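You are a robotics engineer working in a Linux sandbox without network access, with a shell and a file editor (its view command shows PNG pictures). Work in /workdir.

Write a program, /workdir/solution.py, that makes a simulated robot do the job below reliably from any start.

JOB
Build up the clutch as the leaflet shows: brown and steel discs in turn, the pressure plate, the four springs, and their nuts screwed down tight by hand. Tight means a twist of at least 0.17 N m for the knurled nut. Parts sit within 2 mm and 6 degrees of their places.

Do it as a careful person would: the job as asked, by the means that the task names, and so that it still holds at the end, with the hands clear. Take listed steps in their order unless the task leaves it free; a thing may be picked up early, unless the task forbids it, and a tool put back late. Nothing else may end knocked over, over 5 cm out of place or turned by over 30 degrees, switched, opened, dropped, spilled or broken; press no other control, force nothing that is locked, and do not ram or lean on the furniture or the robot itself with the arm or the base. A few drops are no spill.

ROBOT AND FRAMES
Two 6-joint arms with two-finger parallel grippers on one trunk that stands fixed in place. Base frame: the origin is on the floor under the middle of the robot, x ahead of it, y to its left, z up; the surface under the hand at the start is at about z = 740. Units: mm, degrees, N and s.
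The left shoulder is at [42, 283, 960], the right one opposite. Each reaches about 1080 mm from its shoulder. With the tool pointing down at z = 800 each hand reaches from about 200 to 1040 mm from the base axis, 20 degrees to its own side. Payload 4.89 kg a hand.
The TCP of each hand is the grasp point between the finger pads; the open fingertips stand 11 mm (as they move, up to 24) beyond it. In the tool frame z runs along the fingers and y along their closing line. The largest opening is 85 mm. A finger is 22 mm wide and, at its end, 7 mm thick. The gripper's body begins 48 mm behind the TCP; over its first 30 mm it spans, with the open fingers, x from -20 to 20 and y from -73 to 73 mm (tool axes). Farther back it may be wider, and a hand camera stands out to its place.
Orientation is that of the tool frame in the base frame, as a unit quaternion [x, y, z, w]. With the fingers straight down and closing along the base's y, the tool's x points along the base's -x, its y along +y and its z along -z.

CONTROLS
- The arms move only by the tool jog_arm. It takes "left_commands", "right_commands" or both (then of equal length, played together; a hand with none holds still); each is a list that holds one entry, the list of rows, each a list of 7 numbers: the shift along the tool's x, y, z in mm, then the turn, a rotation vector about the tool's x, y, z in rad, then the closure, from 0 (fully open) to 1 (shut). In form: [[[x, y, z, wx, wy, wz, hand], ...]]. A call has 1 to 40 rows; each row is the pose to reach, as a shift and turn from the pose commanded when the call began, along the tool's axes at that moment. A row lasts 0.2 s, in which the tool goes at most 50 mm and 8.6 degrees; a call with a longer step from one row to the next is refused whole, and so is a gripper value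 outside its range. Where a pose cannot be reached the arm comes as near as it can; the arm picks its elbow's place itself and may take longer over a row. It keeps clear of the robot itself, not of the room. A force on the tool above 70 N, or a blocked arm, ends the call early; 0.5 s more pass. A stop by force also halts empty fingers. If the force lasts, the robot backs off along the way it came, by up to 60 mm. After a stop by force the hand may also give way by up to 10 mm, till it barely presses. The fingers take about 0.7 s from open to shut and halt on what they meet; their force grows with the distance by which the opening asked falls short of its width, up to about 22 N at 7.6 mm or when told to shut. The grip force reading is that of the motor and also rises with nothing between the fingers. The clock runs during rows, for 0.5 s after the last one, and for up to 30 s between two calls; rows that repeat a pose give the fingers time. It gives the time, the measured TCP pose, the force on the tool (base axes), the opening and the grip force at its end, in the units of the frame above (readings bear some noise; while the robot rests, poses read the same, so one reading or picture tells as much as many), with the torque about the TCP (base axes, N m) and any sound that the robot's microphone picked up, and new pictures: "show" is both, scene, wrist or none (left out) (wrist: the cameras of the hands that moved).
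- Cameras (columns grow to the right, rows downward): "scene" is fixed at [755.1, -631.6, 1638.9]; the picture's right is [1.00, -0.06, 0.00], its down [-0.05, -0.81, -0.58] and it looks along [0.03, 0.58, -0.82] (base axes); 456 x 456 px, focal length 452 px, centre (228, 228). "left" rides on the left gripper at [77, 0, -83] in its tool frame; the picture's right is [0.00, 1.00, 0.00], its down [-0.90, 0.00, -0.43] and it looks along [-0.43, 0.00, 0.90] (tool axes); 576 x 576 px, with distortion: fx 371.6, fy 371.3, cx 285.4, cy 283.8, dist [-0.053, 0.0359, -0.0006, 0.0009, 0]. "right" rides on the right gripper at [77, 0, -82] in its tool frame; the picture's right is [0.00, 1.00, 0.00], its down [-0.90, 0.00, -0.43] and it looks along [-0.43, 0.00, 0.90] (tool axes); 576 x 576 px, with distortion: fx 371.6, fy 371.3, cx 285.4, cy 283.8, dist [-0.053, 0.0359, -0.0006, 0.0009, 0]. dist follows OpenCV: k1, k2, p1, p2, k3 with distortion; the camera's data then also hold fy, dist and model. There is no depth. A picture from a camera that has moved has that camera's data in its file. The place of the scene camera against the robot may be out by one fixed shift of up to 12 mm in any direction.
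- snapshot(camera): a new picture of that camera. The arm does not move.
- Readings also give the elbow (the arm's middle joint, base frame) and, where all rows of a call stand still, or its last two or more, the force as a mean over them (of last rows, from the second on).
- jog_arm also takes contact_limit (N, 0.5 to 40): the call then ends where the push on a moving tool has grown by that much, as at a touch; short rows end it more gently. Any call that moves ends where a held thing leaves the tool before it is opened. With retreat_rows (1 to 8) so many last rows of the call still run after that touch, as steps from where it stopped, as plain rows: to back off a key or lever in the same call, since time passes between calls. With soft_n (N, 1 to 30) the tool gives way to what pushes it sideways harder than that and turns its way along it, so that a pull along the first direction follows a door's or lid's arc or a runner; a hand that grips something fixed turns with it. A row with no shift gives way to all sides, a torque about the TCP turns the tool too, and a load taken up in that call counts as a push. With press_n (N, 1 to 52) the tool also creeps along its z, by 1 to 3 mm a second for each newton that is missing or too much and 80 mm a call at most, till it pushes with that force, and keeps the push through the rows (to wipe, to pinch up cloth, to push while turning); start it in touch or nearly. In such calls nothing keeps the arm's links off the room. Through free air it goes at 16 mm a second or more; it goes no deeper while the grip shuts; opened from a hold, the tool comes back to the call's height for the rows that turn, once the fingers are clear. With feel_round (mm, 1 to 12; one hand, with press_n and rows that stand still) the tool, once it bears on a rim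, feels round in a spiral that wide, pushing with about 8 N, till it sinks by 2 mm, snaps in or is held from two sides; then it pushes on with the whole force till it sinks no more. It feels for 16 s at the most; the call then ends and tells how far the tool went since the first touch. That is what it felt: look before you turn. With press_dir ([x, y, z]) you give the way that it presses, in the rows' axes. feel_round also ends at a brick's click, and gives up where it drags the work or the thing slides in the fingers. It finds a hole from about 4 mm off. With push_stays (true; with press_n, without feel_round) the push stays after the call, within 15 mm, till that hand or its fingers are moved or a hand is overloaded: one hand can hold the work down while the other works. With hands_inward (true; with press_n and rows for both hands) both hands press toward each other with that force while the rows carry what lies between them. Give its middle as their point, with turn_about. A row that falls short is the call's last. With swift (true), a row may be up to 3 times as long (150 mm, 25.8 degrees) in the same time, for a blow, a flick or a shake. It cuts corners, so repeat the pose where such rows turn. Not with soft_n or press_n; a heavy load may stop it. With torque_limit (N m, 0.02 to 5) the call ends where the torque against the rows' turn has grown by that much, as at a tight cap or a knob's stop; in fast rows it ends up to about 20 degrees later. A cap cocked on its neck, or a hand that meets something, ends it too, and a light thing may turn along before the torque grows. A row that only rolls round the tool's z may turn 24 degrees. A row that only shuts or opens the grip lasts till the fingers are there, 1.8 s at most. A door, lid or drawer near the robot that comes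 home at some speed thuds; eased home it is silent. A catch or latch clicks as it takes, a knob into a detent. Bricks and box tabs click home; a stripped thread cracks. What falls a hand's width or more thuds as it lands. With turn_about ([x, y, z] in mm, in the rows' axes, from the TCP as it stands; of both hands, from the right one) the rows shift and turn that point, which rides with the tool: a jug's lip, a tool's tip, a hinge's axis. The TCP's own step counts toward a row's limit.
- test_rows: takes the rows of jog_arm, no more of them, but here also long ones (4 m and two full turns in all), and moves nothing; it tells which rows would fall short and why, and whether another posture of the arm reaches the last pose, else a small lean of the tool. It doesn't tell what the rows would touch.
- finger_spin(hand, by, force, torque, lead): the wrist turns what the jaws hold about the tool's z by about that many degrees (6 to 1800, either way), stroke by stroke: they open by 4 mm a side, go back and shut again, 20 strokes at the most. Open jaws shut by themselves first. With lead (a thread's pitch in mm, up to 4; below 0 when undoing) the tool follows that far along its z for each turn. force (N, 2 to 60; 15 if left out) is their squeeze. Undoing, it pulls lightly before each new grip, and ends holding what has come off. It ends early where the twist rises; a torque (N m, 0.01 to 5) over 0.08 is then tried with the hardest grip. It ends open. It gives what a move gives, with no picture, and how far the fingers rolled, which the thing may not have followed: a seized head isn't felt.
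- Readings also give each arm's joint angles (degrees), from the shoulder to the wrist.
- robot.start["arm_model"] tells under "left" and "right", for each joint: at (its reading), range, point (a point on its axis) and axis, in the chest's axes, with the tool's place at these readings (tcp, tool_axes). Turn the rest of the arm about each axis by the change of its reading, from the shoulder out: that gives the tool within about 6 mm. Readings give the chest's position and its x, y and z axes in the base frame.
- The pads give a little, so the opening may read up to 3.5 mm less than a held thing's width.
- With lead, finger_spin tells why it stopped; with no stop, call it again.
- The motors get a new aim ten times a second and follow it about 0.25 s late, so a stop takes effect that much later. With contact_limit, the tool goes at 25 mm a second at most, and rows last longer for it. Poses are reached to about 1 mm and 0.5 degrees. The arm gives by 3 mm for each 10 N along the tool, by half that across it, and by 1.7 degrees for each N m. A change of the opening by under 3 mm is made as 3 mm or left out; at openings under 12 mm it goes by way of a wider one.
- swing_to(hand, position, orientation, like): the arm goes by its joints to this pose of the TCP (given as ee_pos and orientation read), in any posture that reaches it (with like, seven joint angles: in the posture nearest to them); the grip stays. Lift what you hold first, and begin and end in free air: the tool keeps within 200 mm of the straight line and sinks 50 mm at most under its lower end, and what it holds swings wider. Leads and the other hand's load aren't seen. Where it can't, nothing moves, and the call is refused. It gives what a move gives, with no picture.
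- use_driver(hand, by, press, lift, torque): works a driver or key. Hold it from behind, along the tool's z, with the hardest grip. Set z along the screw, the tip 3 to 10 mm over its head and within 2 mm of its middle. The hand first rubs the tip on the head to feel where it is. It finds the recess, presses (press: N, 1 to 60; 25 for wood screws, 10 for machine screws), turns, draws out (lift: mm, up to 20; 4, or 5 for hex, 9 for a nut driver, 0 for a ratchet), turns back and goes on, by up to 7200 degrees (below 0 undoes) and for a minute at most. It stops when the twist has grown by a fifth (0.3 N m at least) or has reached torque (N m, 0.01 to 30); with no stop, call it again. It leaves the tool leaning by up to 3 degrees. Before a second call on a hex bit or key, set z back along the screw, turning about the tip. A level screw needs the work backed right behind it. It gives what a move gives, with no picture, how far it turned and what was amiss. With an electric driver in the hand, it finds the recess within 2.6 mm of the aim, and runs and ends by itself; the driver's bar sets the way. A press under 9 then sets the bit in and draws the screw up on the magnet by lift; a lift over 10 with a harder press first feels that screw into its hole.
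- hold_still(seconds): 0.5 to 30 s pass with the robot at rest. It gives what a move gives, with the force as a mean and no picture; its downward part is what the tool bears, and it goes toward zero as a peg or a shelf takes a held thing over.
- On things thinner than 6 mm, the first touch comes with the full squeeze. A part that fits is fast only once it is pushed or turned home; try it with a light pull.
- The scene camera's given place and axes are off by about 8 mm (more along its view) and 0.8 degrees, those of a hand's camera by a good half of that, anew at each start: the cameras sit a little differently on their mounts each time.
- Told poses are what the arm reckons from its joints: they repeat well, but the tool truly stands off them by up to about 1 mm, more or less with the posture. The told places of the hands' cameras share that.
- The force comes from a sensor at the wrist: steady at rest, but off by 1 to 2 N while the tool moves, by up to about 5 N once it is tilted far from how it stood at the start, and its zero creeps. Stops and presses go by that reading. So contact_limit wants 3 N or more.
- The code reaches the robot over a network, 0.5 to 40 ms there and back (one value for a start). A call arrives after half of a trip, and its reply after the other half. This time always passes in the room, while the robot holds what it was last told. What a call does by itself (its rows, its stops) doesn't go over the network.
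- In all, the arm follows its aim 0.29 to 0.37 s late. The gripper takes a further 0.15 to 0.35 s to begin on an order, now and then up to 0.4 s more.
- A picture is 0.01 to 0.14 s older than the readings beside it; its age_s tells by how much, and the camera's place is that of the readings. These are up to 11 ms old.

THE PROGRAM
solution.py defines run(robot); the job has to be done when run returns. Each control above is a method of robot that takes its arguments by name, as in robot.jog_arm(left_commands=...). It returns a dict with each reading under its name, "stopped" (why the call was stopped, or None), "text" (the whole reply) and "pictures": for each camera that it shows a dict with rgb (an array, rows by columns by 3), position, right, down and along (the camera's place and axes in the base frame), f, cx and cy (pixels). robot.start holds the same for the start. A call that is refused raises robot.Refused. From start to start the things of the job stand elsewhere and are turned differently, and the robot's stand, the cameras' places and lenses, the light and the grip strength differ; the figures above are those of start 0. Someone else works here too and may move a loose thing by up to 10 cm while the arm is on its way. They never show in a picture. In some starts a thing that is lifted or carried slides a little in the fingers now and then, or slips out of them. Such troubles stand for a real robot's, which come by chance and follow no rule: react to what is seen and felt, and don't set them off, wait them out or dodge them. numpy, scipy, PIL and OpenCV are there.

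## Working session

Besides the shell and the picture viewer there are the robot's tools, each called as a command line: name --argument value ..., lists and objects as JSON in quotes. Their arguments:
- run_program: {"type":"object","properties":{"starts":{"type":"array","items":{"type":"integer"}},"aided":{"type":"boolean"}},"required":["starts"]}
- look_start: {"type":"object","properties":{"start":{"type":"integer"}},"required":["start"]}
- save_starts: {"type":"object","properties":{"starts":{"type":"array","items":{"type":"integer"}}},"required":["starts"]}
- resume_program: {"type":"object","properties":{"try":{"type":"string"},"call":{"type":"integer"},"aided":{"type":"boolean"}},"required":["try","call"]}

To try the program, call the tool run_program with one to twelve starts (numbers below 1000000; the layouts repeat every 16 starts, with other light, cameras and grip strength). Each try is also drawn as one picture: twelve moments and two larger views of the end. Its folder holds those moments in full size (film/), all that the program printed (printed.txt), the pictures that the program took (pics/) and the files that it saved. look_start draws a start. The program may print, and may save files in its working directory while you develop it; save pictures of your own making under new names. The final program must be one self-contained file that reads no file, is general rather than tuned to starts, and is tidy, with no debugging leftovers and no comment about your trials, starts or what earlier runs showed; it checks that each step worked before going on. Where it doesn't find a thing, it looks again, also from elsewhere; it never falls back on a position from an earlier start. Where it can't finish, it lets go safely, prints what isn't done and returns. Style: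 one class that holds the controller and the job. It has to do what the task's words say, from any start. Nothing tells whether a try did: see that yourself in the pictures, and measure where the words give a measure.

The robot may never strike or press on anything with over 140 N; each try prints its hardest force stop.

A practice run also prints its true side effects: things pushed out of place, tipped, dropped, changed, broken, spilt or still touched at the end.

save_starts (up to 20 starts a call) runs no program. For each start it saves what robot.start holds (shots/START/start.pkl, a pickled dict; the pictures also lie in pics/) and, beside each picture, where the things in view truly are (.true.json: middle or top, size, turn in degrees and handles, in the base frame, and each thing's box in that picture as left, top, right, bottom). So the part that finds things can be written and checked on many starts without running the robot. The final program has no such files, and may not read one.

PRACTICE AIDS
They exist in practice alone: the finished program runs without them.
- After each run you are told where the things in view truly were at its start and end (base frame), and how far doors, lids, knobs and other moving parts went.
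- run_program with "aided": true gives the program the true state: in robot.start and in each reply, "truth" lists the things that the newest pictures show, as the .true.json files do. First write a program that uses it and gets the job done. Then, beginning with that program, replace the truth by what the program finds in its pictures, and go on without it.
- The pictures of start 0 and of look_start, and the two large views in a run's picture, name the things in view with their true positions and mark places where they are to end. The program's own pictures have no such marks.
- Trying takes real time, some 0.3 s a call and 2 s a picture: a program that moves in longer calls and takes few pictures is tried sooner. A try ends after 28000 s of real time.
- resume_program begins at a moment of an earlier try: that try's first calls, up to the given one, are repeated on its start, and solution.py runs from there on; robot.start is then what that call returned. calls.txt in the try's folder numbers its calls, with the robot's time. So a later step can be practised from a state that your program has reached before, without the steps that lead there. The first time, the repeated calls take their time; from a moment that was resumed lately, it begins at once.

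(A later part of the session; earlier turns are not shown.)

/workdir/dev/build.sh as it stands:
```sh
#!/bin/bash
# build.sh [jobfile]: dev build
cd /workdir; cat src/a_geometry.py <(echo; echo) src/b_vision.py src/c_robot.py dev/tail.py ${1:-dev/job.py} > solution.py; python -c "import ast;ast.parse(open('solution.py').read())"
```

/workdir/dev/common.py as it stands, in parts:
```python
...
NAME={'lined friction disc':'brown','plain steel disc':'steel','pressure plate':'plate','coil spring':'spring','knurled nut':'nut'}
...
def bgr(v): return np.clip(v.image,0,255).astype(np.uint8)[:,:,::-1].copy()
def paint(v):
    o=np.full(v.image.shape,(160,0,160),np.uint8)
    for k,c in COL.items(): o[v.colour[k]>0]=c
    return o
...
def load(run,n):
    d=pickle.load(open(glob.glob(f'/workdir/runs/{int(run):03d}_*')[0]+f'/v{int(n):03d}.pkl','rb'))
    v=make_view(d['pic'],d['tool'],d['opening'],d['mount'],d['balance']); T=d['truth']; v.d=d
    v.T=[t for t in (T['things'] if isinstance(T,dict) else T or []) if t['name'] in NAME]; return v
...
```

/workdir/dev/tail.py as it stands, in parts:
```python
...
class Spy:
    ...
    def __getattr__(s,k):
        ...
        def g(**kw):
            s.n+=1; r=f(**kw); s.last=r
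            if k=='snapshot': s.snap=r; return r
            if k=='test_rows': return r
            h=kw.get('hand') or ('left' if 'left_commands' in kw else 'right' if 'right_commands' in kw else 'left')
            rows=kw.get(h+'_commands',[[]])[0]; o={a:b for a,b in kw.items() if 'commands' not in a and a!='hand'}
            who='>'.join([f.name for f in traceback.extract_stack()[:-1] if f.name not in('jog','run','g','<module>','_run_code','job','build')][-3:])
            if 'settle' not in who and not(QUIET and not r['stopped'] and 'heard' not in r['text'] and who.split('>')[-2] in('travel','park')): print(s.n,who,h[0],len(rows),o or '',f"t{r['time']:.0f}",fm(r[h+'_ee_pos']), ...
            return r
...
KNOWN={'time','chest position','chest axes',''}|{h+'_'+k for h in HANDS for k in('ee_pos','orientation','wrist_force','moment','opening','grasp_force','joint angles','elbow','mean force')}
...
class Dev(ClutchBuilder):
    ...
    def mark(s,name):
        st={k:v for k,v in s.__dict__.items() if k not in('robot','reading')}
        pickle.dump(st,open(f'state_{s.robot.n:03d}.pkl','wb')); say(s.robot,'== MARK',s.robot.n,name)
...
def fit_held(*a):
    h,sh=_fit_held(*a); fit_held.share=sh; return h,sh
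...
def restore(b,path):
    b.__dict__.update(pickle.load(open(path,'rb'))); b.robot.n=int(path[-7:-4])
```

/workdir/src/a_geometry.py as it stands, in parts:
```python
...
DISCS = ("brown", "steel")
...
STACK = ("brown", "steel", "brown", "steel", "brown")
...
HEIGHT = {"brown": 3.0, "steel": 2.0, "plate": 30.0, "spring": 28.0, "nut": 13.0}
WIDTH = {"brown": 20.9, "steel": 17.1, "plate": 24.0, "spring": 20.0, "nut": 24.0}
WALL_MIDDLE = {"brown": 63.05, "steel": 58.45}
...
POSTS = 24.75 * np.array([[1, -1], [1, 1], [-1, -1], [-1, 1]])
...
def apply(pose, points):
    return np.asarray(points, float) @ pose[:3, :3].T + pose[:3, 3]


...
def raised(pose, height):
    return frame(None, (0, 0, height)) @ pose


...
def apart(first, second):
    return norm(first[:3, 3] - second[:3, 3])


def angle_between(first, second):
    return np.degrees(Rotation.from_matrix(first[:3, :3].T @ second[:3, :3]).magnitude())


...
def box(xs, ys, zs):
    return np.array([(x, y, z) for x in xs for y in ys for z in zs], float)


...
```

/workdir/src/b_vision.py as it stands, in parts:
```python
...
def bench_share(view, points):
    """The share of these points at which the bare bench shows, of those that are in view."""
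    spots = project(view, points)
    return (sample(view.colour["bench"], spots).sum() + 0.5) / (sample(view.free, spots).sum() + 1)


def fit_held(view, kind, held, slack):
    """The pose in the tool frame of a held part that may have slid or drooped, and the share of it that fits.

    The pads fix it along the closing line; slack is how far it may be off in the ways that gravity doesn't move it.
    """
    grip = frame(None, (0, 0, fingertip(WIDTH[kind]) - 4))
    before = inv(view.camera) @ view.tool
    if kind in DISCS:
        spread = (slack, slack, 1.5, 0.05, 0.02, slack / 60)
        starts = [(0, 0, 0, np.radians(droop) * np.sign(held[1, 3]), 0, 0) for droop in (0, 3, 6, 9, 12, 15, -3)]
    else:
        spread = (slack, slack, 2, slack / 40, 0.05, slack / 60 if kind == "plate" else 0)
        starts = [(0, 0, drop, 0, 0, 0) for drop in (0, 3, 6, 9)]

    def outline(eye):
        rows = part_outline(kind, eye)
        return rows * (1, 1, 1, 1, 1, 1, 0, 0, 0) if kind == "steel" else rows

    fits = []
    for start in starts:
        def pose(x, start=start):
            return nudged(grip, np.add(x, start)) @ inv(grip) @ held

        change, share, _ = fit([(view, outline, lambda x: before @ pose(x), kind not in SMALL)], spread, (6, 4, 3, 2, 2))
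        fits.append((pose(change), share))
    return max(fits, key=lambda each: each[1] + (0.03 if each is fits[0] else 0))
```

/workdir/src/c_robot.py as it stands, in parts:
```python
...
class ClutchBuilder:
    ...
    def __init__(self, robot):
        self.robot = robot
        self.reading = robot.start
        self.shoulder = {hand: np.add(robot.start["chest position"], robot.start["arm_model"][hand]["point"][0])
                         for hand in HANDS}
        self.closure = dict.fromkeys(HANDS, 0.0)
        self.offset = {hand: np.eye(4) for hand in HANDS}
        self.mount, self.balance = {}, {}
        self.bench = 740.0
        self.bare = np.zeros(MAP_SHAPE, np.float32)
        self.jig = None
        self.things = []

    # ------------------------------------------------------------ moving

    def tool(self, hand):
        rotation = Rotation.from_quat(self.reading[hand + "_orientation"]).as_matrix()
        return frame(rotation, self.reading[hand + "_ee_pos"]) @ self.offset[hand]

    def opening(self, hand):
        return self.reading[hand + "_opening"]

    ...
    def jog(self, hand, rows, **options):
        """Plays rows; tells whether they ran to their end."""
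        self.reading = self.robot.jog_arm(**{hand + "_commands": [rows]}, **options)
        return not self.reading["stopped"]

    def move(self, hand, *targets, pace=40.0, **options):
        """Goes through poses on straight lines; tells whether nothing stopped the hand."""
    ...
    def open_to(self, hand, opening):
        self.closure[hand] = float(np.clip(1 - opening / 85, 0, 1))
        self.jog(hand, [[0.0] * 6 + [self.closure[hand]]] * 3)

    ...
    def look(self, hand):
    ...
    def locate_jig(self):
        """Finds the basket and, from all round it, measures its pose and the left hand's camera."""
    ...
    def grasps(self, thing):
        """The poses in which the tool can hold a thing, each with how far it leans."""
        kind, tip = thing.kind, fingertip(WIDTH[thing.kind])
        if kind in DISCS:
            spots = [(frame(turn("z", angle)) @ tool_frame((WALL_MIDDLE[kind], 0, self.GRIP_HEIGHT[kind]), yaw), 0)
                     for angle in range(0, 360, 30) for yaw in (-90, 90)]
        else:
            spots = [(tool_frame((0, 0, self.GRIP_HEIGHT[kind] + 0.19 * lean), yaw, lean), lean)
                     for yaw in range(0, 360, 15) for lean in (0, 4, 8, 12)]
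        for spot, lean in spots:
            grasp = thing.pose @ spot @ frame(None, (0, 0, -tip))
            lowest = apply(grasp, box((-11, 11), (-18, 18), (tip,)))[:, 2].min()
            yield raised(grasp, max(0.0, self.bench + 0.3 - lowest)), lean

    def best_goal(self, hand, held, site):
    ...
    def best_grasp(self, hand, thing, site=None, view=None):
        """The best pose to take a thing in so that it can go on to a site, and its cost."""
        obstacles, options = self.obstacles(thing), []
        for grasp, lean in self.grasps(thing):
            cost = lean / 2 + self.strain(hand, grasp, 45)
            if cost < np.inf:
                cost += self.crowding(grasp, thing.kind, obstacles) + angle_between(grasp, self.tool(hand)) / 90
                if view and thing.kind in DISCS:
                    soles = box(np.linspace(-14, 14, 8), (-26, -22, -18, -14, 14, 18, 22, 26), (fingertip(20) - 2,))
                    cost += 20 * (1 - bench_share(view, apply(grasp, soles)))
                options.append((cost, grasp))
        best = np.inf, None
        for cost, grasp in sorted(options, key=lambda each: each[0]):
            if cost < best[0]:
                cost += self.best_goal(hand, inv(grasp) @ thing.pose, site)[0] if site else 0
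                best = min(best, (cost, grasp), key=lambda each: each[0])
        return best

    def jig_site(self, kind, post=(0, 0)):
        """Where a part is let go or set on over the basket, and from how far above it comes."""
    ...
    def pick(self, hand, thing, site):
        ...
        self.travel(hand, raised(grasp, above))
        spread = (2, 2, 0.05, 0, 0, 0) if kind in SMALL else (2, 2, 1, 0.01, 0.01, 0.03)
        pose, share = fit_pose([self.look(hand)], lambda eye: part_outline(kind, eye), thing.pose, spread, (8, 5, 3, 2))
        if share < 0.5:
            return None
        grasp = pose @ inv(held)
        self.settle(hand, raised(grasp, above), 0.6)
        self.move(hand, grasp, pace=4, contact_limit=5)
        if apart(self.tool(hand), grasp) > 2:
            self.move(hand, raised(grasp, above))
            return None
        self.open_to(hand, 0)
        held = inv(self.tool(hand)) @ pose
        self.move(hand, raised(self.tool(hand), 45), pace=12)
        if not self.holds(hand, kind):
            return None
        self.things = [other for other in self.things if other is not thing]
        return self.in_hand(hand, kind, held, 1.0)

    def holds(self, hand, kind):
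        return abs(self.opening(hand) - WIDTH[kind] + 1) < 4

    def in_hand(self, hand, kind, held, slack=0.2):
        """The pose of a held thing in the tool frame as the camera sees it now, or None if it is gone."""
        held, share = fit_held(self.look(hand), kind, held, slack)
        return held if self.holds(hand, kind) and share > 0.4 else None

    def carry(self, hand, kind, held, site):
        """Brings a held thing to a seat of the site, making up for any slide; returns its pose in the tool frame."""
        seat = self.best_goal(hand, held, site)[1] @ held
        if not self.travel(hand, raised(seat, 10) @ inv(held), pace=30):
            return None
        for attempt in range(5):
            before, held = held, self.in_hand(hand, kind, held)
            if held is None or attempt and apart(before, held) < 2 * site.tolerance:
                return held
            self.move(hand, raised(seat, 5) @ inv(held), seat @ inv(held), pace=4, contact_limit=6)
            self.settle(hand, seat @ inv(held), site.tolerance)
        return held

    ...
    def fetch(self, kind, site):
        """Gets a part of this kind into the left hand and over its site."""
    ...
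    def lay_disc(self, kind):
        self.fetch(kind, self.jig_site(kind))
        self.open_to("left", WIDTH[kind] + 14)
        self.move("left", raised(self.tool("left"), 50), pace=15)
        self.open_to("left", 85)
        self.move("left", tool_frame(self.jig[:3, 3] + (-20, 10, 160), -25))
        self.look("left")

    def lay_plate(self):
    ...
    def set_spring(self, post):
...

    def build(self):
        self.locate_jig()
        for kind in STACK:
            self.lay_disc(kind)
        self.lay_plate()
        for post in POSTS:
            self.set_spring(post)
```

resume_program --try "008_start0" --call 106 --aided true

```text
start 0: the program ran to its end; ended at 321 s after 109 calls; force stops 0; side effects: none; picture: runs/009_start0/film.png
truly, at the start (base frame, mm): lined friction disc middle [680.0, 290.0, 753.0], turned -82.0 degrees; plain steel disc middle [704.0, 505.0, 753.0], turned -73.0 degrees; lined friction disc middle [923.0, -96.0, 749.0], turned -102.0 degrees; plain steel disc middle [886.0, 297.0, 753.0], turned -86.0 degrees; lined friction disc middle [886.0, 475.0, 754.0], turned -73.0 degrees; pressure plate middle [952.0, -358.0, 755.0], turned 15.0 degrees; coil spring middle [742.0, -59.0, 754.0], turned -112.0 degrees; coil spring middle [697.0, -55.0, 754.0], turned -37.0 degrees; coil spring middle [798.0, -108.0, 754.0], turned 113.0 degrees; coil spring middle [860.0, -238.0, 754.0], turned -132.0 degrees; knurled nut middle [729.0, 17.0, 746.0], turned 118.0 degrees; knurled nut middle [605.0, -85.0, 746.0], turned 155.0 degrees; knurled nut middle [769.0, -159.0, 746.0], turned 31.0 degrees; knurled nut middle [711.0, -302.0, 746.0], turned -149.0 degrees
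truly, at the end (base frame, mm): lined friction disc middle [830.0, 99.0, 793.0], turned -90.0 degrees; plain steel disc middle [831.0, 99.0, 796.0], turned -90.0 degrees; lined friction disc middle [923.0, -96.0, 749.0], turned -102.0 degrees; plain steel disc middle [830.0, 100.0, 790.0], turned -89.0 degrees; lined friction disc middle [830.0, 100.0, 788.0], turned -90.0 degrees; pressure plate middle [952.0, -358.0, 755.0], turned 15.0 degrees; coil spring middle [742.0, -59.0, 754.0], turned -112.0 degrees; coil spring middle [697.0, -55.0, 754.0], turned -37.0 degrees; coil spring middle [798.0, -108.0, 754.0], turned 113.0 degrees; coil spring middle [860.0, -238.0, 754.0], turned -132.0 degrees; knurled nut middle [729.0, 17.0, 746.0], turned 118.0 degrees; knurled nut middle [769.0, -159.0, 746.0], turned 31.0 degrees; knurled nut middle [711.0, -302.0, 746.0], turned -149.0 degrees
Traceback (most recent call last):
  File "solution.py", line 1054, in run
    try: job(b); b.mark('end')
         ~~~^^^
  File "solution.py", line 1061, in job
    for kind in STACK[3:]: b.lay_disc(kind)
                           ~~~~~~~~~~^^^^^^
  File "solution.py", line 956, in lay_disc
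    self.fetch(kind, self.jig_site(kind))
    ~~~~~~~~~~^^^^^^^^^^^^^^^^^^^^^^^^^^^
  File "solution.py", line 1048, in fetch
    s.mark('fetch '+kind); return super().fetch(kind,*a,**k)
                                  ~~~~~~~~~~~~~^^^^^^^^^^^^^
  File "solution.py", line 953, in fetch
    raise RuntimeError(f"no {kind} could be brought to the basket")
RuntimeError: no brown could be brought to the basket
```

```bash
cd /workdir; cut -c1-170 runs/009_start0/log.txt | head -50
```

```text
== MARK 106 fetch steel
107 fetch>pick>open_to l 3  t156 [810.0 109.5 900.3] F [0.6 -0.7 0.3] M [0.10 0.05 0.00] op 85.1 0.1 
109 LOOK find_again l 
111 LOOK pick l 
   settled 1 [0.45 0.19 0.39] 0.39
113 fetch>pick>move l 7 {'contact_limit': 5} t166 [687.2 561.0 772.4] F [-0.1 -0.5 0.4] M [0.06 -0.04 0.01] op 33.3 0.0 
114 fetch>pick>open_to l 3  t168 [687.3 561.0 772.4] F [0.2 -0.6 0.2] M [0.10 -0.01 0.03] op 16.8 21.7 
115 fetch>pick>move l 5  t169 [686.3 560.7 816.8] F [0.4 -0.4 -0.7] M [0.09 0.05 -0.01] op 16.8 21.7 
116 LOOK in_hand l 
   in_hand steel 0.91 change [-0.5 0.1 -0.1] [-0.2 -0.2 0.2] est-true [0.4 -0.0 0.4] tilt 0.1/0 yaw 0.4
118 LOOK in_hand l br[0.1 -0.8 53.1]t0y0 st[1.1 0.2 88.1]t0y0 st[0.1 0.2 50.1]t0y1 br[0.1 0.2 48.1]t0y0
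   in_hand steel 0.80 change [-0.0 -0.0 0.3] [0.4 0.3 0.0] est-true [-0.0 -0.3 -0.3] tilt 0.4/0 yaw 0.4
119 fetch>carry>move l 5 {'contact_limit': 6} t176 [829.9 158.2 835.6] F [0.6 -0.6 -0.3] M [0.14 0.06 0.02] op 16.8 21.4 
   settled 1 [-0.12 0.06 0.01] 0.41
121 LOOK in_hand l br[0.1 -0.8 53.1]t0y0 st[-0.9 0.2 77.1]t0y-1 st[0.1 0.2 50.1]t0y1 br[0.1 0.2 48.1]t0y0
   in_hand steel 0.82 change [-0.0 0.0 0.7] [0.7 0.3 -0.0] est-true [0.7 -0.3 -1.1] tilt 0.7/0 yaw 0.8
122 _run_module_as_main>lay_disc>open_to l 3  t180 [830.1 158.3 835.7] F [0.2 -1.0 0.5] M [0.12 0.00 0.01] op 30.7 0.1 
123 _run_module_as_main>lay_disc>move l 5  t181 [830.4 158.2 885.8] F [0.0 -0.6 0.3] M [0.07 -0.01 -0.01] op 30.7 0.1 
124 _run_module_as_main>lay_disc>open_to l 3  t183 [830.4 158.2 885.7] F [0.2 -0.7 -0.3] M [0.08 0.02 -0.02] op 85.1 0.2 
125 _run_module_as_main>lay_disc>move l 5  t185 [810.7 110.0 900.7] F [0.2 -0.4 0.3] M [0.06 0.01 0.00] op 85.1 0.0 
126 LOOK lay_disc l br[0.1 -0.8 53.1]t0y0 st[1.1 -0.8 56.1]t0y0 st[0.1 0.2 50.1]t0y1 br[0.1 0.2 48.1]t0y0
== MARK 126 fetch brown
128 relay>pick>open_to r 3  t190 [560.9 -520.7 1080.6] F [-0.2 0.2 0.1] M [-0.03 -0.06 -0.03] op 85.1 0.1 
130 LOOK find_again r 
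132 LOOK pick r 
   settled 2 [-0.02 -0.37 0.27] 0.30
135 relay>pick>move r 7 {'contact_limit': 5} t202 [884.2 -142.5 777.4] F [0.5 -0.4 1.2] M [0.04 -0.01 -0.02] op 37.1 0.3 stopped in row 7 (right hand): the force on the t
136 relay>pick>move r 2  t203 [884.0 -143.2 794.8] F [-0.2 0.2 0.0] M [-0.03 -0.06 -0.03] op 37.1 0.1 
137 relay>pick>open_to r 3  t205 [884.0 -143.1 794.8] F [-0.2 -0.2 -0.3] M [0.02 -0.06 -0.03] op 85.1 0.1 
139 LOOK find_again r 
141 LOOK pick r 
   settled 1 [0.45 -0.16 -0.37] 0.26
143 relay>pick>move r 7 {'contact_limit': 5} t214 [884.3 -142.9 777.5] F [-1.3 -1.0 1.8] M [0.06 -0.08 -0.02] op 36.5 0.0 stopped in row 7 (right hand): the force on the 
144 relay>pick>move r 2  t215 [883.0 -142.7 794.7] F [0.0 0.1 -0.1] M [-0.02 -0.05 -0.02] op 36.5 0.1 
145 relay>pick>open_to r 3  t217 [883.0 -142.8 794.7] F [-0.2 0.0 0.1] M [-0.01 -0.08 -0.02] op 85.1 0.0 
147 LOOK find_again r 
149 LOOK pick r 
   settled 1 [0.11 0.52 -0.08] 0.37
151 relay>pick>move r 7 {'contact_limit': 5} t226 [883.8 -143.2 777.4] F [0.6 0.9 0.9] M [-0.08 0.00 -0.03] op 37.1 0.0 stopped in row 7 (right hand): the force on the to
152 relay>pick>move r 2  t227 [883.5 -143.5 795.1] F [-0.2 -0.3 -0.3] M [0.04 -0.04 -0.03] op 37.1 0.0 
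153 relay>pick>open_to r 3  t230 [883.5 -143.5 795.4] F [-0.3 -0.1 -0.5] M [0.02 -0.07 -0.03] op 84.8 0.1 
155 LOOK find_again r 
157 LOOK pick r 
   settled 4 [0.53 -0.04 -0.50] 0.52
162 relay>pick>move r 7 {'contact_limit': 5} t242 [883.8 -142.8 777.5] F [-0.4 0.3 1.3] M [-0.05 -0.07 -0.01] op 36.8 0.0 stopped in row 7 (right hand): the force on the 
163 relay>pick>move r 2  t243 [883.7 -142.7 795.4] F [-0.7 -0.1 -0.2] M [0.01 -0.10 -0.01] op 36.8 0.1 
164 relay>pick>open_to r 3  t245 [883.7 -142.7 795.3] F [-0.7 -0.1 -0.1] M [0.01 -0.12 -0.02] op 84.8 0.0 
166 LOOK find_again r 
168 LOOK pick r 
   settled 1 [0.11 0.22 0.70] 0.39
```

```bash
cd /workdir; python - <<'E'
exec(open('dev/common.py').read())
a=load(9,130); b=load(9,132)
cv2.imwrite('view/v.png',np.hstack([bgr(a)[:400,60:520],paint(a)[:400,60:520],bgr(b)[100:500,60:520]]))
print([ (t['centre'],t['tilt']) for t in a.T if NAME[t['name']]=='brown'])
E
```

```text
[([830.0, 99.0, 793.0], 0), ([923.0, -96.0, 749.0], 6), ([830.0, 100.0, 788.0], 0)]
```

View /workdir/view/v.png

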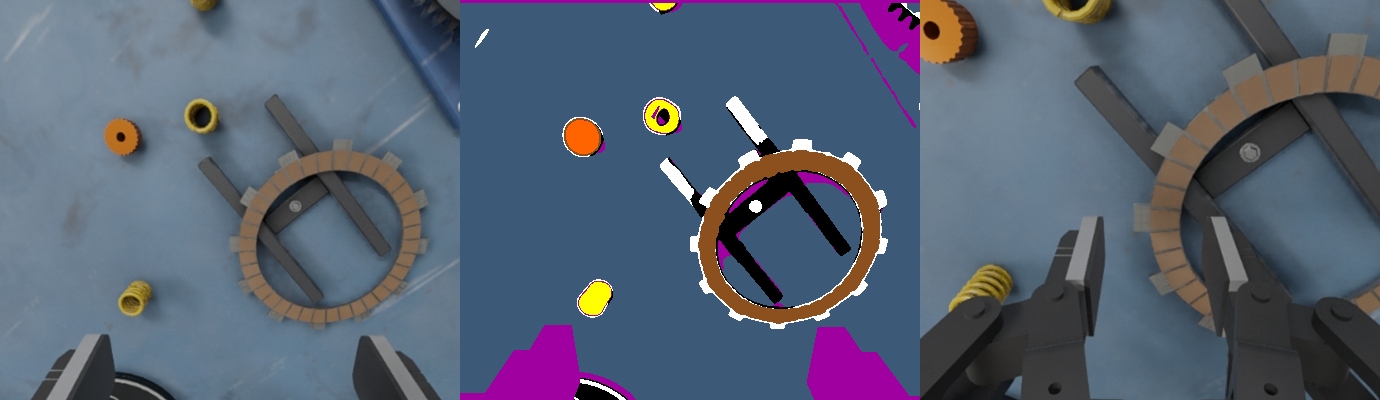

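```bash
cd /workdir; python - <<'E'
s=open('src/c_robot.py').read()
s=s.replace("""        if apart(self.tool(hand), grasp) > 2:
            self.move(hand, raised(grasp, above))
            return None
""","""        self.tried.append(grasp)
        if apart(self.tool(hand), grasp) > (6 if kind in DISCS else 2):
            self.move(hand, raised(grasp, above))
            return None
""")
s=s.replace("        self.things = []\n","        self.things = []\n        self.tried = []\n",1)
s=s.replace("""                    cost += 20 * (1 - bench_share(view, apply(grasp, soles)))
""","""                    cost += 30 * (1 - bench_share(view, apply(grasp, soles)))
                cost += sum(10 for old in self.tried if apart(old, grasp) < 8 and angle_between(old, grasp) < 10)
""")
s=s.replace("""        self.things = [other for other in self.things if other is not thing]
""","""        self.tried.clear()
        self.things = [other for other in self.things if other is not thing]
""")
s=s.replace("""        held, share = fit_held(self.look(hand), kind, held, slack)
        return held if self.holds(hand, kind) and share > 0.4 else None
""","""        seen, share = fit_held(self.look(hand), kind, held, slack)
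        if not self.holds(hand, kind) or share < 0.4:
            return None
        return held if kind in DISCS and slack < 1 and apart(held, seen) < 1.5 else seen
""")
open('src/c_robot.py','w').write(s)
t=open('dev/tail.py').read()
t=t.replace("'<module>',","'<module>','_run_module_as_main',").replace("who.split('>')[-2] in","('>'+who).split('>')[-2] in")
open('dev/tail.py','w').write(t)
E
cat > dev/job.py <<'E'
def job(b):
    restore(b,'/workdir/runs/009_start0/state_126.pkl')
    for kind in STACK[4:]: b.lay_disc(kind)
    b.lay_plate()
    for post in POSTS: b.set_spring(post)
E
dev/build.sh
```

```text
(no output)
```

resume_program --try "009_start0" --call 126 --aided true

```text
start 0: the program ran to its end; ended at 508 s after 199 calls; force stops 0; side effects: none; picture: runs/010_start0/film.png
truly, at the start (base frame, mm): lined friction disc middle [680.0, 290.0, 753.0], turned -82.0 degrees; plain steel disc middle [704.0, 505.0, 753.0], turned -73.0 degrees; lined friction disc middle [923.0, -96.0, 749.0], turned -102.0 degrees; plain steel disc middle [886.0, 297.0, 753.0], turned -86.0 degrees; lined friction disc middle [886.0, 475.0, 754.0], turned -73.0 degrees; pressure plate middle [952.0, -358.0, 755.0], turned 15.0 degrees; coil spring middle [742.0, -59.0, 754.0], turned -112.0 degrees; coil spring middle [697.0, -55.0, 754.0], turned -37.0 degrees; coil spring middle [798.0, -108.0, 754.0], turned 113.0 degrees; coil spring middle [860.0, -238.0, 754.0], turned -132.0 degrees; knurled nut middle [729.0, 17.0, 746.0], turned 118.0 degrees; knurled nut middle [605.0, -85.0, 746.0], turned 155.0 degrees; knurled nut middle [769.0, -159.0, 746.0], turned 31.0 degrees; knurled nut middle [711.0, -302.0, 746.0], turned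 -149.0 degrees
truly, at the end (base frame, mm): lined friction disc middle [830.0, 99.0, 793.0], turned -90.0 degrees; plain steel disc middle [830.0, 100.0, 796.0], turned -91.0 degrees; lined friction disc middle [830.0, 100.0, 798.0], turned -60.0 degrees; lined friction disc middle [830.0, 100.0, 788.0], turned -90.0 degrees; pressure plate middle [830.0, 100.0, 815.0], turned 90.0 degrees; coil spring middle [854.0, 125.0, 824.0], turned -88.0 degrees; coil spring middle [854.0, 75.0, 824.0], turned -31.0 degrees; coil spring middle [804.0, 75.0, 824.0], turned 127.0 degrees; coil spring middle [805.0, 124.0, 824.0], turned -84.0 degrees; knurled nut middle [729.0, 17.0, 746.0], turned 118.0 degrees; knurled nut middle [605.0, -85.0, 746.0], turned 155.0 degrees; knurled nut middle [769.0, -159.0, 746.0], turned 31.0 degrees; knurled nut middle [711.0, -302.0, 746.0], turned -149.0 degrees; leaflet middle [1196.0, 197.0, 873.0], turned -78.0 degrees
```

```bash
cd /workdir; sed -E 's/ (br|st)\[[-0-9. ]*\]t0y-?[01]//g; s/ M \[[^]]*\]//' runs/010_start0/log.txt | grep -v "open_to\|LOOK find\|LOOK pick\|settled" | cut -c1-150 | head -70
```

```text
== MARK 126 fetch brown
135 relay>pick>move r 7 {'contact_limit': 5} t202 [884.3 -142.7 777.5] F [0.7 -0.5 1.2] op 37.1 0.0 stopped in row 7 (right hand): the force on the to
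137 relay>pick>move r 5  t205 [883.9 -142.5 805.7] F [-0.2 0.0 0.1] op 0.0 17.2 stopped in row 3 (right hand): the held thing left the tool; stopped i
144 relay>pick>move r 7 {'contact_limit': 5} t219 [907.1 -164.1 768.0] F [0.1 0.0 0.3] op 37.1 0.1 
146 relay>pick>move r 5  t222 [906.9 -164.2 812.7] F [0.1 -0.1 -0.4] op 19.2 22.0 
147 LOOK in_hand r 
   in_hand brown 0.91 change [-0.1 0.9 0.7] [-0.3 -0.1 0.1] est-true [0.1 -0.5 0.3] tilt 6.0/6 yaw -0.4
149 LOOK in_hand r 
   in_hand brown 0.99 change [-0.1 -0.2 3.1] [-1.6 0.1 0.0] est-true [0.6 -0.5 0.5] tilt 1.3/2 yaw -0.0
150 relay>carry>move r 4 {'contact_limit': 6} t229 [655.5 -255.7 767.0] F [0.3 -0.2 0.0] op 19.5 21.5 
151 LOOK in_hand r 
   in_hand brown 0.97 change [0.0 0.0 0.0] [-0.0 0.0 -0.0] est-true [0.1 -0.4 1.2] tilt 0.2/1 yaw -0.0
152 fetch>relay>move r 9 {'contact_limit': 3} t230 [655.7 -255.7 765.0] F [0.0 -0.6 1.2] op 19.5 22.1 stopped in row 5 (right hand): the force on the 
154 fetch>relay>move r 4  t233 [655.6 -255.7 809.6] F [0.3 -0.3 0.2] op 35.5 0.2 
163 fetch>pick>move l 7 {'contact_limit': 5} t251 [687.5 -137.0 765.2] F [0.2 -0.6 0.4] op 36.8 0.1 
165 fetch>pick>move l 5  t254 [687.3 -137.0 792.9] F [0.2 -0.7 -0.6] op 0.0 17.5 stopped in row 3 (left hand): the held thing left the tool;  stopped 
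172 fetch>pick>move l 7 {'contact_limit': 5} t267 [624.0 -246.0 764.4] F [0.0 -0.5 0.3] op 37.6 0.2 
174 fetch>pick>move l 5  t270 [624.3 -245.9 809.3] F [0.3 -0.8 -0.6] op 19.5 21.0 
175 LOOK in_hand l 
   in_hand brown 0.84 change [-0.3 0.9 0.1] [0.0 0.1 -0.0] est-true [-0.5 0.4 -0.2] tilt 0.3/0 yaw 0.0
177 LOOK in_hand l
   in_hand brown 0.66 change [0.0 0.0 0.0] [0.0 -0.0 -0.0] est-true [-0.4 0.2 0.5] tilt 0.2/0 yaw -0.1
178 fetch>carry>move l 4 {'contact_limit': 6} t276 [829.4 35.6 835.4] F [0.4 -1.3 0.0] op 19.5 21.4 
182 LOOK in_hand l
   in_hand brown 0.85 change [0.0 0.0 0.0] [0.0 -0.0 -0.0] est-true [0.3 -0.1 0.2] tilt 0.2/0 yaw -0.1
184 lay_disc>move l 5  t284 [830.0 36.1 884.8] F [0.1 -0.4 -0.2] op 34.7 0.0 
186 lay_disc>move l 5  t287 [809.9 108.7 900.4] F [0.3 -0.8 0.4] op 85.1 0.1 
187 LOOK lay_disc l
== MARK 187 fetch plate
194 relay>pick>move r 10 {'contact_limit': 5} t304 [952.3 -357.9 777.6] F [0.4 -0.1 -0.4] op 40.0 0.1 
196 relay>pick>move r 5  t307 [951.8 -358.1 822.3] F [-0.5 -0.2 -2.3] op 25.9 21.6 
197 LOOK in_hand r 
   in_hand plate 0.99 change [0.2 0.2 -0.1] [-0.0 0.2 0.0] est-true [-0.1 0.0 0.7] tilt 0.1/0 yaw 0.2
199 LOOK in_hand r 
   in_hand plate 0.64 change [0.1 0.1 10.3] [-0.1 0.2 -0.0] est-true [0.2 0.4 0.7] tilt 0.1/0 yaw 2.8
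200 relay>carry>move r 6 {'contact_limit': 6} t315 [640.2 95.4 792.8] F [0.8 0.2 -1.7] op 25.9 22.3 
201 LOOK in_hand r 
   in_hand plate 0.64 change [0.0 0.0 0.0] [0.0 0.0 -0.1] est-true [0.3 0.5 0.9] tilt 0.1/0 yaw 2.7
202 fetch>relay>move r 9 {'contact_limit': 3} t318 [640.2 95.3 788.2] F [0.2 -0.4 -1.3] op 25.9 21.8 stopped in row 8 (right hand): the force on the t
204 fetch>relay>move r 4  t321 [640.3 95.2 833.1] F [-0.3 -0.4 -0.1] op 38.4 0.0 
213 fetch>pick>move l 9 {'contact_limit': 5} t339 [640.0 95.5 777.2] F [0.3 -0.4 0.6] op 40.3 0.1 
215 fetch>pick>move l 5  t343 [640.1 95.6 822.8] F [-0.3 -0.7 -2.4] op 25.3 21.8 
216 LOOK in_hand l 
   in_hand plate 0.99 change [-0.2 0.4 -0.1] [-0.0 -0.1 0.1] est-true [0.2 -0.3 0.2] tilt 0.3/0 yaw -0.1
218 LOOK in_hand l pl[1.1 -1.8 136.1]t0y0
   in_hand plate 1.00 change [-0.0 0.0 0.0] [-0.0 -0.1 -0.0] est-true [-0.3 -0.0 0.6] tilt 0.3/0 yaw -0.0
219 fetch>carry>move l 5 {'contact_limit': 6} t348 [829.8 100.2 887.6] F [0.3 -0.6 -1.5] op 25.3 21.1 
221 LOOK in_hand l pl[0.1 0.2 127.1]t0y0
   in_hand plate 1.00 change [-0.0 0.0 -0.0] [-0.0 -0.0 -0.0] est-true [-0.2 -0.4 0.3] tilt 0.2/0 yaw -0.0
222 lay_plate>move l 18 {'contact_limit': 6} t353 [829.0 99.5 840.2] F [-0.2 -0.3 -1.7] op 25.3 21.4 
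223 lay_plate>move l 8 {'contact_limit': 5} t355 [829.7 100.2 837.1] F [-0.2 -0.5 -0.8] op 25.3 21.8 stopped in row 8 (left hand): the force on the to
224 LOOK lay_plate l pl[0.1 0.2 75.1]t0y0
226 lay_plate>move l 5  t359 [830.1 99.7 887.2] F [0.4 -0.4 -0.4] op 37.6 0.2 
228 lay_plate>move l 5  t362 [810.1 110.5 899.5] F [0.5 -0.7 0.0] op 85.1 0.0 
229 LOOK lay_plate l pl[0.1 0.2 75.1]t0y0
== MARK 229 fetch spring
237 fetch>pick>move l 9 {'contact_limit': 5} t375 [696.0 -55.2 777.4] F [0.2 -0.4 0.6] op 36.5 0.1 
239 fetch>pick>move l 5  t378 [696.4 -55.3 822.2] F [0.2 -0.3 -0.4] op 20.0 21.7 
240 LOOK in_hand l 
   in_hand spring 0.80 change [-1.0 -0.0 0.0] [-1.6 -1.5 -0.0] est-true [0.3 -0.1 -0.3] tilt 2.0/0 yaw 8.0
242 LOOK in_hand l pl[0.1 0.2 75.1]t0y0 sp[25.1 -24.8 135.1]t2y2
   in_hand spring 0.78 change [0.1 0.1 0.1] [0.3 0.6 0.0] est-true [-0.4 0.2 0.1] tilt 0.9/2 yaw 7.9
243 fetch>carry>move l 5 {'contact_limit': 6} t383 [855.4 74.4 890.0] F [0.3 -1.0 0.1] op 20.0 21.7 
244 LOOK in_hand l pl[0.1 0.2 75.1]t0y0 sp[25.1 -24.8 127.1]t1y3
   in_hand spring 0.78 change [-0.1 -0.0 0.1] [-0.2 -0.2 -0.0] est-true [0.1 -0.0 -0.6] tilt 0.6/1 yaw 7.0
245 set_spring>move l 13 {'contact_limit': 4} t387 [855.4 74.3 855.5] F [0.3 -0.3 0.9] op 20.0 21.9 
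246 LOOK set_spring l pl[0.1 0.2 75.1]t0y0 sp[25.1 -24.8 92.1]t1y3
248 set_spring>move l 4  t390 [855.2 74.1 891.1] F [0.4 -0.3 -0.7] op 30.1 0.1 
249 LOOK set_spring l pl[0.1 0.2 75.1]t0y0 sp[24.1 -24.8 84.1]t0y-1
== MARK 249 fetch spring
```

```bash
cd /workdir; ls runs/010_start0/state*|tail -2; grep -E "^(136|145|164|173) " runs/010_start0/log.txt | cut -c1-150; grep "in_hand spring" runs/010_start0/log.txt | tail -9 | cut -c1-120; cat > dev/job.py <<'E'
def job(b):
    import glob
    restore(b,sorted(glob.glob('/workdir/runs/010_start0/state_*.pkl'))[-1])
    h='left'
    b.fetch('nut',b.jig_site('nut',POSTS[3]))
    b.move(h,raised(b.tool(h),-10),pace=1,contact_limit=4); b.look(h); b.mark('touch')
    b.jog(h,[[0.]*6+[1.]]*4,press_n=4); b.look(h)
    for i in range(3):
        b.reading=b.robot.finger_spin(hand=h,by=360,lead=1.0,force=15); b.look(h)
    b.reading=b.robot.finger_spin(hand=h,by=1800,lead=1.0,force=15,torque=0.25); b.look(h)
    b.reading=b.robot.finger_spin(hand=h,by=1800,lead=1.0,force=15,torque=0.25); b.look(h)
E
dev/build.sh
```

```text
runs/010_start0/state_288.pkl
runs/010_start0/state_325.pkl
136 relay>pick>open_to r 3  t204 [884.3 -142.5 778.2] F [0.0 0.7 2.5] M [0.00 -0.12 -0.02] op 0.0 11.8 
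145 relay>pick>open_to r 3  t221 [907.1 -164.2 768.1] F [0.1 0.3 0.7] M [-0.04 -0.04 0.03] op 19.2 21.6 
164 fetch>pick>open_to l 3  t254 [687.8 -137.1 767.3] F [-0.6 -0.8 5.3] M [0.12 0.08 0.00] op 0.0 12.1 
173 fetch>pick>open_to l 3  t268 [624.0 -246.0 764.5] F [0.0 -0.8 0.4] M [0.08 -0.01 0.02] op 19.5 21.9 
   in_hand spring 0.72 change [-1.0 0.0 0.6] [-1.8 -1.6 -0.1] est-true [0.3 0.1 -1.3] tilt 2.4/0 yaw 7.0
   in_hand spring 0.70 change [0.2 0.0 -0.1] [0.3 0.5 0.0] est-true [0.2 0.3 -1.0] tilt 0.7/3 yaw 6.8
   in_hand spring 0.67 change [-0.1 0.0 0.1] [-0.2 -0.3 -0.0] est-true [0.3 -0.0 -1.3] tilt 0.6/2 yaw 7.1
   in_hand spring 0.73 change [-1.1 0.7 0.9] [1.0 -0.1 -0.0] est-true [2.0 -1.1 -1.0] tilt 1.0/0 yaw 12.0
   in_hand spring 0.56 change [-0.2 -0.0 0.1] [0.0 -0.7 0.0] est-true [1.8 0.6 -0.8] tilt 0.9/1 yaw 11.9
   in_hand spring 0.55 change [-0.0 -0.0 -0.0] [-0.0 -0.1 0.0] est-true [1.6 0.1 -1.2] tilt 0.2/1 yaw 11.9
   in_hand spring 0.83 change [-0.4 0.2 0.5] [-1.1 -0.6 0.0] est-true [1.0 0.0 -0.4] tilt 1.3/0 yaw 12.0
   in_hand spring 0.73 change [0.4 0.0 -0.2] [0.5 1.0 0.0] est-true [0.1 0.4 -1.0] tilt 0.8/1 yaw 12.1
   in_hand spring 0.77 change [-0.1 0.0 -0.1] [-0.2 -0.2 -0.0] est-true [1.0 0.1 -0.0] tilt 0.3/0 yaw 12.2
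```

resume_program --try "010_start0" --call 325 --aided true

```text
start 0: the program ran to its end; ended at 729 s after 28 calls; force stops 0; side effects: none; picture: runs/011_start0/film.png
truly, at the start (base frame, mm): lined friction disc middle [680.0, 290.0, 753.0], turned -82.0 degrees; plain steel disc middle [704.0, 505.0, 753.0], turned -73.0 degrees; lined friction disc middle [923.0, -96.0, 749.0], turned -102.0 degrees; plain steel disc middle [886.0, 297.0, 753.0], turned -86.0 degrees; lined friction disc middle [886.0, 475.0, 754.0], turned -73.0 degrees; pressure plate middle [952.0, -358.0, 755.0], turned 15.0 degrees; coil spring middle [742.0, -59.0, 754.0], turned -112.0 degrees; coil spring middle [697.0, -55.0, 754.0], turned -37.0 degrees; coil spring middle [798.0, -108.0, 754.0], turned 113.0 degrees; coil spring middle [860.0, -238.0, 754.0], turned -132.0 degrees; knurled nut middle [729.0, 17.0, 746.0], turned 118.0 degrees; knurled nut middle [605.0, -85.0, 746.0], turned 155.0 degrees; knurled nut middle [769.0, -159.0, 746.0], turned 31.0 degrees; knurled nut middle [711.0, -302.0, 746.0], turned -149.0 degrees
truly, at the end (base frame, mm): lined friction disc middle [830.0, 99.0, 793.0], turned -90.0 degrees; plain steel disc middle [830.0, 100.0, 796.0], turned -91.0 degrees; lined friction disc middle [656.0, -189.0, 742.0], turned -90.0 degrees; plain steel disc middle [830.0, 100.0, 790.0], turned -89.0 degrees; lined friction disc middle [830.0, 100.0, 788.0], turned -90.0 degrees; pressure plate middle [639.0, 95.0, 755.0], turned 45.0 degrees; coil spring middle [742.0, -59.0, 754.0], turned -112.0 degrees; coil spring middle [702.0, -47.0, 754.0], turned -39.0 degrees; coil spring middle [798.0, -108.0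, 754.0], turned 113.0 degrees; coil spring middle [598.0, -2.0, 754.0], turned -101.0 degrees; knurled nut middle [729.0, 17.0, 746.0], turned 118.0 degrees; knurled nut middle [805.0, 124.0, 844.0], turned 176.0 degrees; knurled nut middle [769.0, -159.0, 746.0], turned 31.0 degrees; knurled nut middle [711.0, -302.0, 746.0], turned -149.0 degrees; leaflet middle [1196.0, 197.0, 873.0], turned -78.0 degrees
```

```bash
cd /workdir; cat > dev/lg.sh <<'E'
#!/bin/bash
# lg.sh run [from-pattern] [n] [width]
f=$(ls -d /workdir/runs/$(printf %03d $1)_*)/log.txt
sed -n "/${2:-.}/,\$p" $f | sed -E 's/ (br|st|pl|sp)\[[-0-9. ]*\]t[01]y-?[0-9]+//g' | grep -v "pick>open_to\|LOOK find\|LOOK pick\|settled" | cut -c1-${4:-170} | head -${3:-60}
E
chmod +x dev/lg.sh; dev/lg.sh 11 . 60 420
```

```text
== MARK 325 fetch nut
332 fetch>pick>move l 8 {'contact_limit': 5} t522 [605.5 -85.1 765.5] F [0.4 -0.6 0.4] M [0.07 0.04 0.02] op 40.3 0.1 
334 fetch>pick>move l 5  t525 [605.3 -85.2 810.8] F [0.5 -0.3 -0.7] M [0.03 0.05 -0.01] op 24.0 21.9 
335 LOOK in_hand l 
   in_hand nut 0.90 change [-1.4 -0.1 1.7] [-0.2 -0.4 0.0] est-true [1.4 -0.9 -1.0] tilt 0.5/0 yaw -5.0
337 LOOK in_hand l nu[-25.9 25.2 130.1]t0y-5
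   in_hand nut 0.88 change [-0.0 -0.0 0.1] [0.0 0.0 -0.0] est-true [1.2 -0.1 -2.2] tilt 0.1/0 yaw -5.1
338 fetch>carry>move l 5 {'contact_limit': 6} t531 [804.2 125.1 879.7] F [0.3 -0.3 -0.1] M [0.03 0.03 0.01] op 24.0 21.4 
339 LOOK in_hand l nu[-25.9 25.2 120.1]t0y-5
   in_hand nut 0.90 change [-0.0 -0.0 -0.0] [-0.1 -0.1 0.0] est-true [1.4 -0.2 -1.2] tilt 0.2/0 yaw -5.1
340 move l 11 {'contact_limit': 4} t534 [804.7 124.8 871.6] F [1.1 -0.7 1.1] M [0.04 0.06 0.00] op 24.0 21.5 stopped in row 11 (left hand): the force on the tool changed stopped in row 11 (left hand): the force on the tool changed by as much as was asked; the commanded pose now lies on the row's line, as far along as the tool got
341 LOOK job l nu[-25.9 25.2 112.1]t0y-5
== MARK 341 touch
342  l 4 {'press_n': 4} t536 [805.0 124.6 869.5] F [2.1 -2.4 0.5] M [0.03 0.03 -0.01] op 24.0 21.7 
343 LOOK job l nu[-24.9 24.2 110.1]t0y-5
344  l 0 {'by': 360, 'lead': 1.0, 'force': 15} t565 [805.4 124.5 869.0] F [0.4 -0.2 0.0] M [0.00 0.06 0.00] op 35.5 0.1  fingers rolled: 360.0 strokes: 4
345 LOOK job l nu[-24.9 24.2 109.1]t0y-3
346  l 0 {'by': 360, 'lead': 1.0, 'force': 15} t595 [805.5 124.3 867.9] F [0.8 -0.6 -0.1] M [0.07 0.09 0.01] op 35.5 0.1  fingers rolled: 360.0 strokes: 4
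347 LOOK job l nu[-24.9 24.2 108.1]t0y-2
348  l 0 {'by': 360, 'lead': 1.0, 'force': 15} t624 [806.0 124.3 867.2] F [0.7 -0.5 -0.5] M [0.05 0.07 0.00] op 35.5 0.1  fingers rolled: 360.0 strokes: 4
349 LOOK job l nu[-24.9 24.2 107.1]t0y-1
350  l 0 {'by': 1800, 'lead': 1.0, 'force': 15, 'torque': 0.25} t690 [805.2 124.2 864.9] F [0.7 -0.3 0.1] M [0.01 0.10 0.00] op 35.5 0.1  fingers rolled: 1050.0 strokes: 7
351 LOOK job l nu[-24.9 24.2 104.1]t0y-1
352  l 0 {'by': 1800, 'lead': 1.0, 'force': 15, 'torque': 0.25} t729 [805.3 124.3 864.9] F [0.4 -0.3 -0.1] M [0.04 0.04 -0.01] op 36.0 0.0 the twist at the wrist rose to the torque asked for fingers rolled: 238.0 strokes: 4 stopped: the twist at the wrist rose to the torque asked for
353 LOOK job l nu[-24.9 24.2 104.1]t0y-4
== MARK 353 end
```

```bash
cd /workdir; python - <<'E'
s=open('src/c_robot.py').read()
s=s.replace("for lean in (0, 4, 8, 12)]","for lean in (0, 3, 5, 7, 9, 12)]")
s=s.replace('''            lowest = apply(grasp, box((-11, 11), (-18, 18), (tip,)))[:, 2].min()
            yield raised(grasp, max(0.0, self.bench + 0.3 - lowest)), lean
''','''            lowest = apply(grasp, box((-11, 11), (-18, 18), (tip,)))[:, 2].min()
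            yield raised(grasp, max(0.0, self.bench - 2.5 - lowest)), lean
''')
s=s.replace('''        self.move(hand, raised(self.tool(hand), 45), pace=12)
        if not self.holds(hand, kind):
            return None
''','''        if not self.holds(hand, kind):
            self.open_to(hand, WIDTH[kind] + 16)
        self.move(hand, raised(self.tool(hand), 45), pace=12)
        if not self.holds(hand, kind):
            return None
''')
s=s.replace("raised(seat, 10) @ inv(held), pace=30","raised(seat, 15) @ inv(held), pace=30")
s=s.replace('''    def build(self):
''','''    def screw_nut(self, post):
        self.fetch("nut", self.jig_site("nut", post))
        self.move("left", raised(self.tool("left"), -12), pace=1.5, contact_limit=4)
        self.jog("left", [[0.0] * 6 + [1.0]] * 4, press_n=4)
        self.look("left")
        for _ in range(5):
            self.reading = self.robot.finger_spin(hand="left", by=1800, lead=1.0, force=15, torque=0.27)
            self.look("left")
            if self.reading["stopped"]:
                break
        self.closure["left"] = 1 - self.opening("left") / 85
        self.move("left", raised(self.tool("left"), 35), pace=15)
        self.look("left")

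    def build(self):
''')
s+='''        for post in POSTS:
            self.screw_nut(post)
'''
open('src/c_robot.py','w').write(s)
s=open('src/a_geometry.py').read()
s=s.replace('"plate": 24.0, "spring": 20.0, "nut": 24.0}','"plate": 26.0, "spring": 20.0, "nut": 24.0}')
open('src/a_geometry.py','w').write(s)
s=open('src/b_vision.py').read()
s=s.replace("""slack / 60 if kind == "plate" else 0)
        starts = [(0, 0, drop, 0, 0, 0) for drop in (0, 3, 6, 9)]""","""0.1 if kind == "plate" else 0)
        starts = [(0, 0, drop, 0, 0, 0) for drop in (0, 3, 6, 9, 12, 15)]""")
open('src/b_vision.py','w').write(s)
t=open('dev/tail.py').read()
t=t.replace("if l.split(':')[0] not in KNOWN and","if l.split(':')[0] not in KNOWN and not l.startswith('stopped') and")
open('dev/tail.py','w').write(t)
E
cat > dev/job.py <<'E'
def job(b):
    b.locate_jig()
    b.screw_nut(POSTS[0]); b.screw_nut(POSTS[1])
E
dev/build.sh
```

```text
(no output)
```

run_program --starts '[1]' --aided true

```text
start 1: the program ran to its end; ended at 423 s after 72 calls; force stops 0; side effects: none; picture: runs/012_start1/film.png
truly, at the start (base frame, mm): lined friction disc middle [758.0, 247.0, 754.0], turned -82.0 degrees; plain steel disc middle [758.0, 425.0, 753.0], turned -70.0 degrees; lined friction disc middle [942.0, -150.0, 754.0], turned -100.0 degrees; plain steel disc middle [936.0, 247.0, 753.0], turned -86.0 degrees; lined friction disc middle [936.0, 425.0, 754.0], turned -73.0 degrees; pressure plate middle [969.0, -369.0, 755.0], turned 11.0 degrees; coil spring middle [755.0, -101.0, 754.0], turned -112.0 degrees; coil spring middle [714.0, -129.0, 754.0], turned -90.0 degrees; coil spring middle [817.0, -206.0, 754.0], turned 44.0 degrees; coil spring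 middle [842.0, -337.0, 754.0], turned 60.0 degrees; knurled nut middle [665.0, -102.0, 746.0], turned -163.0 degrees; knurled nut middle [781.0, -161.0, 746.0], turned -3.0 degrees; knurled nut middle [683.0, -319.0, 746.0], turned -159.0 degrees; knurled nut middle [766.0, -340.0, 746.0], turned -160.0 degrees
truly, at the end (base frame, mm): lined friction disc middle [758.0, 247.0, 754.0], turned -82.0 degrees; plain steel disc middle [758.0, 425.0, 753.0], turned -70.0 degrees; lined friction disc middle [942.0, -150.0, 754.0], turned -100.0 degrees; plain steel disc middle [936.0, 247.0, 753.0], turned -86.0 degrees; lined friction disc middle [936.0, 425.0, 754.0], turned -73.0 degrees; pressure plate middle [969.0, -369.0, 755.0], turned 11.0 degrees; coil spring middle [755.0, -101.0, 754.0], turned -112.0 degrees; coil spring middle [714.0, -129.0, 754.0], turned -90.0 degrees; coil spring middle [817.0, -206.0, 754.0], turned 44.0 degrees; coil spring middle [842.0, -337.0, 754.0], turned 60.0 degrees; knurled nut middle [905.0, 74.0, 844.0], turned -144.0 degrees; knurled nut middle [905.0, 25.0, 845.0], turned -152.0 degrees; knurled nut middle [683.0, -319.0, 746.0], turned -159.0 degrees; knurled nut middle [766.0, -340.0, 746.0], turned -160.0 degrees; leaflet middle [1217.0, -68.0, 873.0], turned -102.0 degrees
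```

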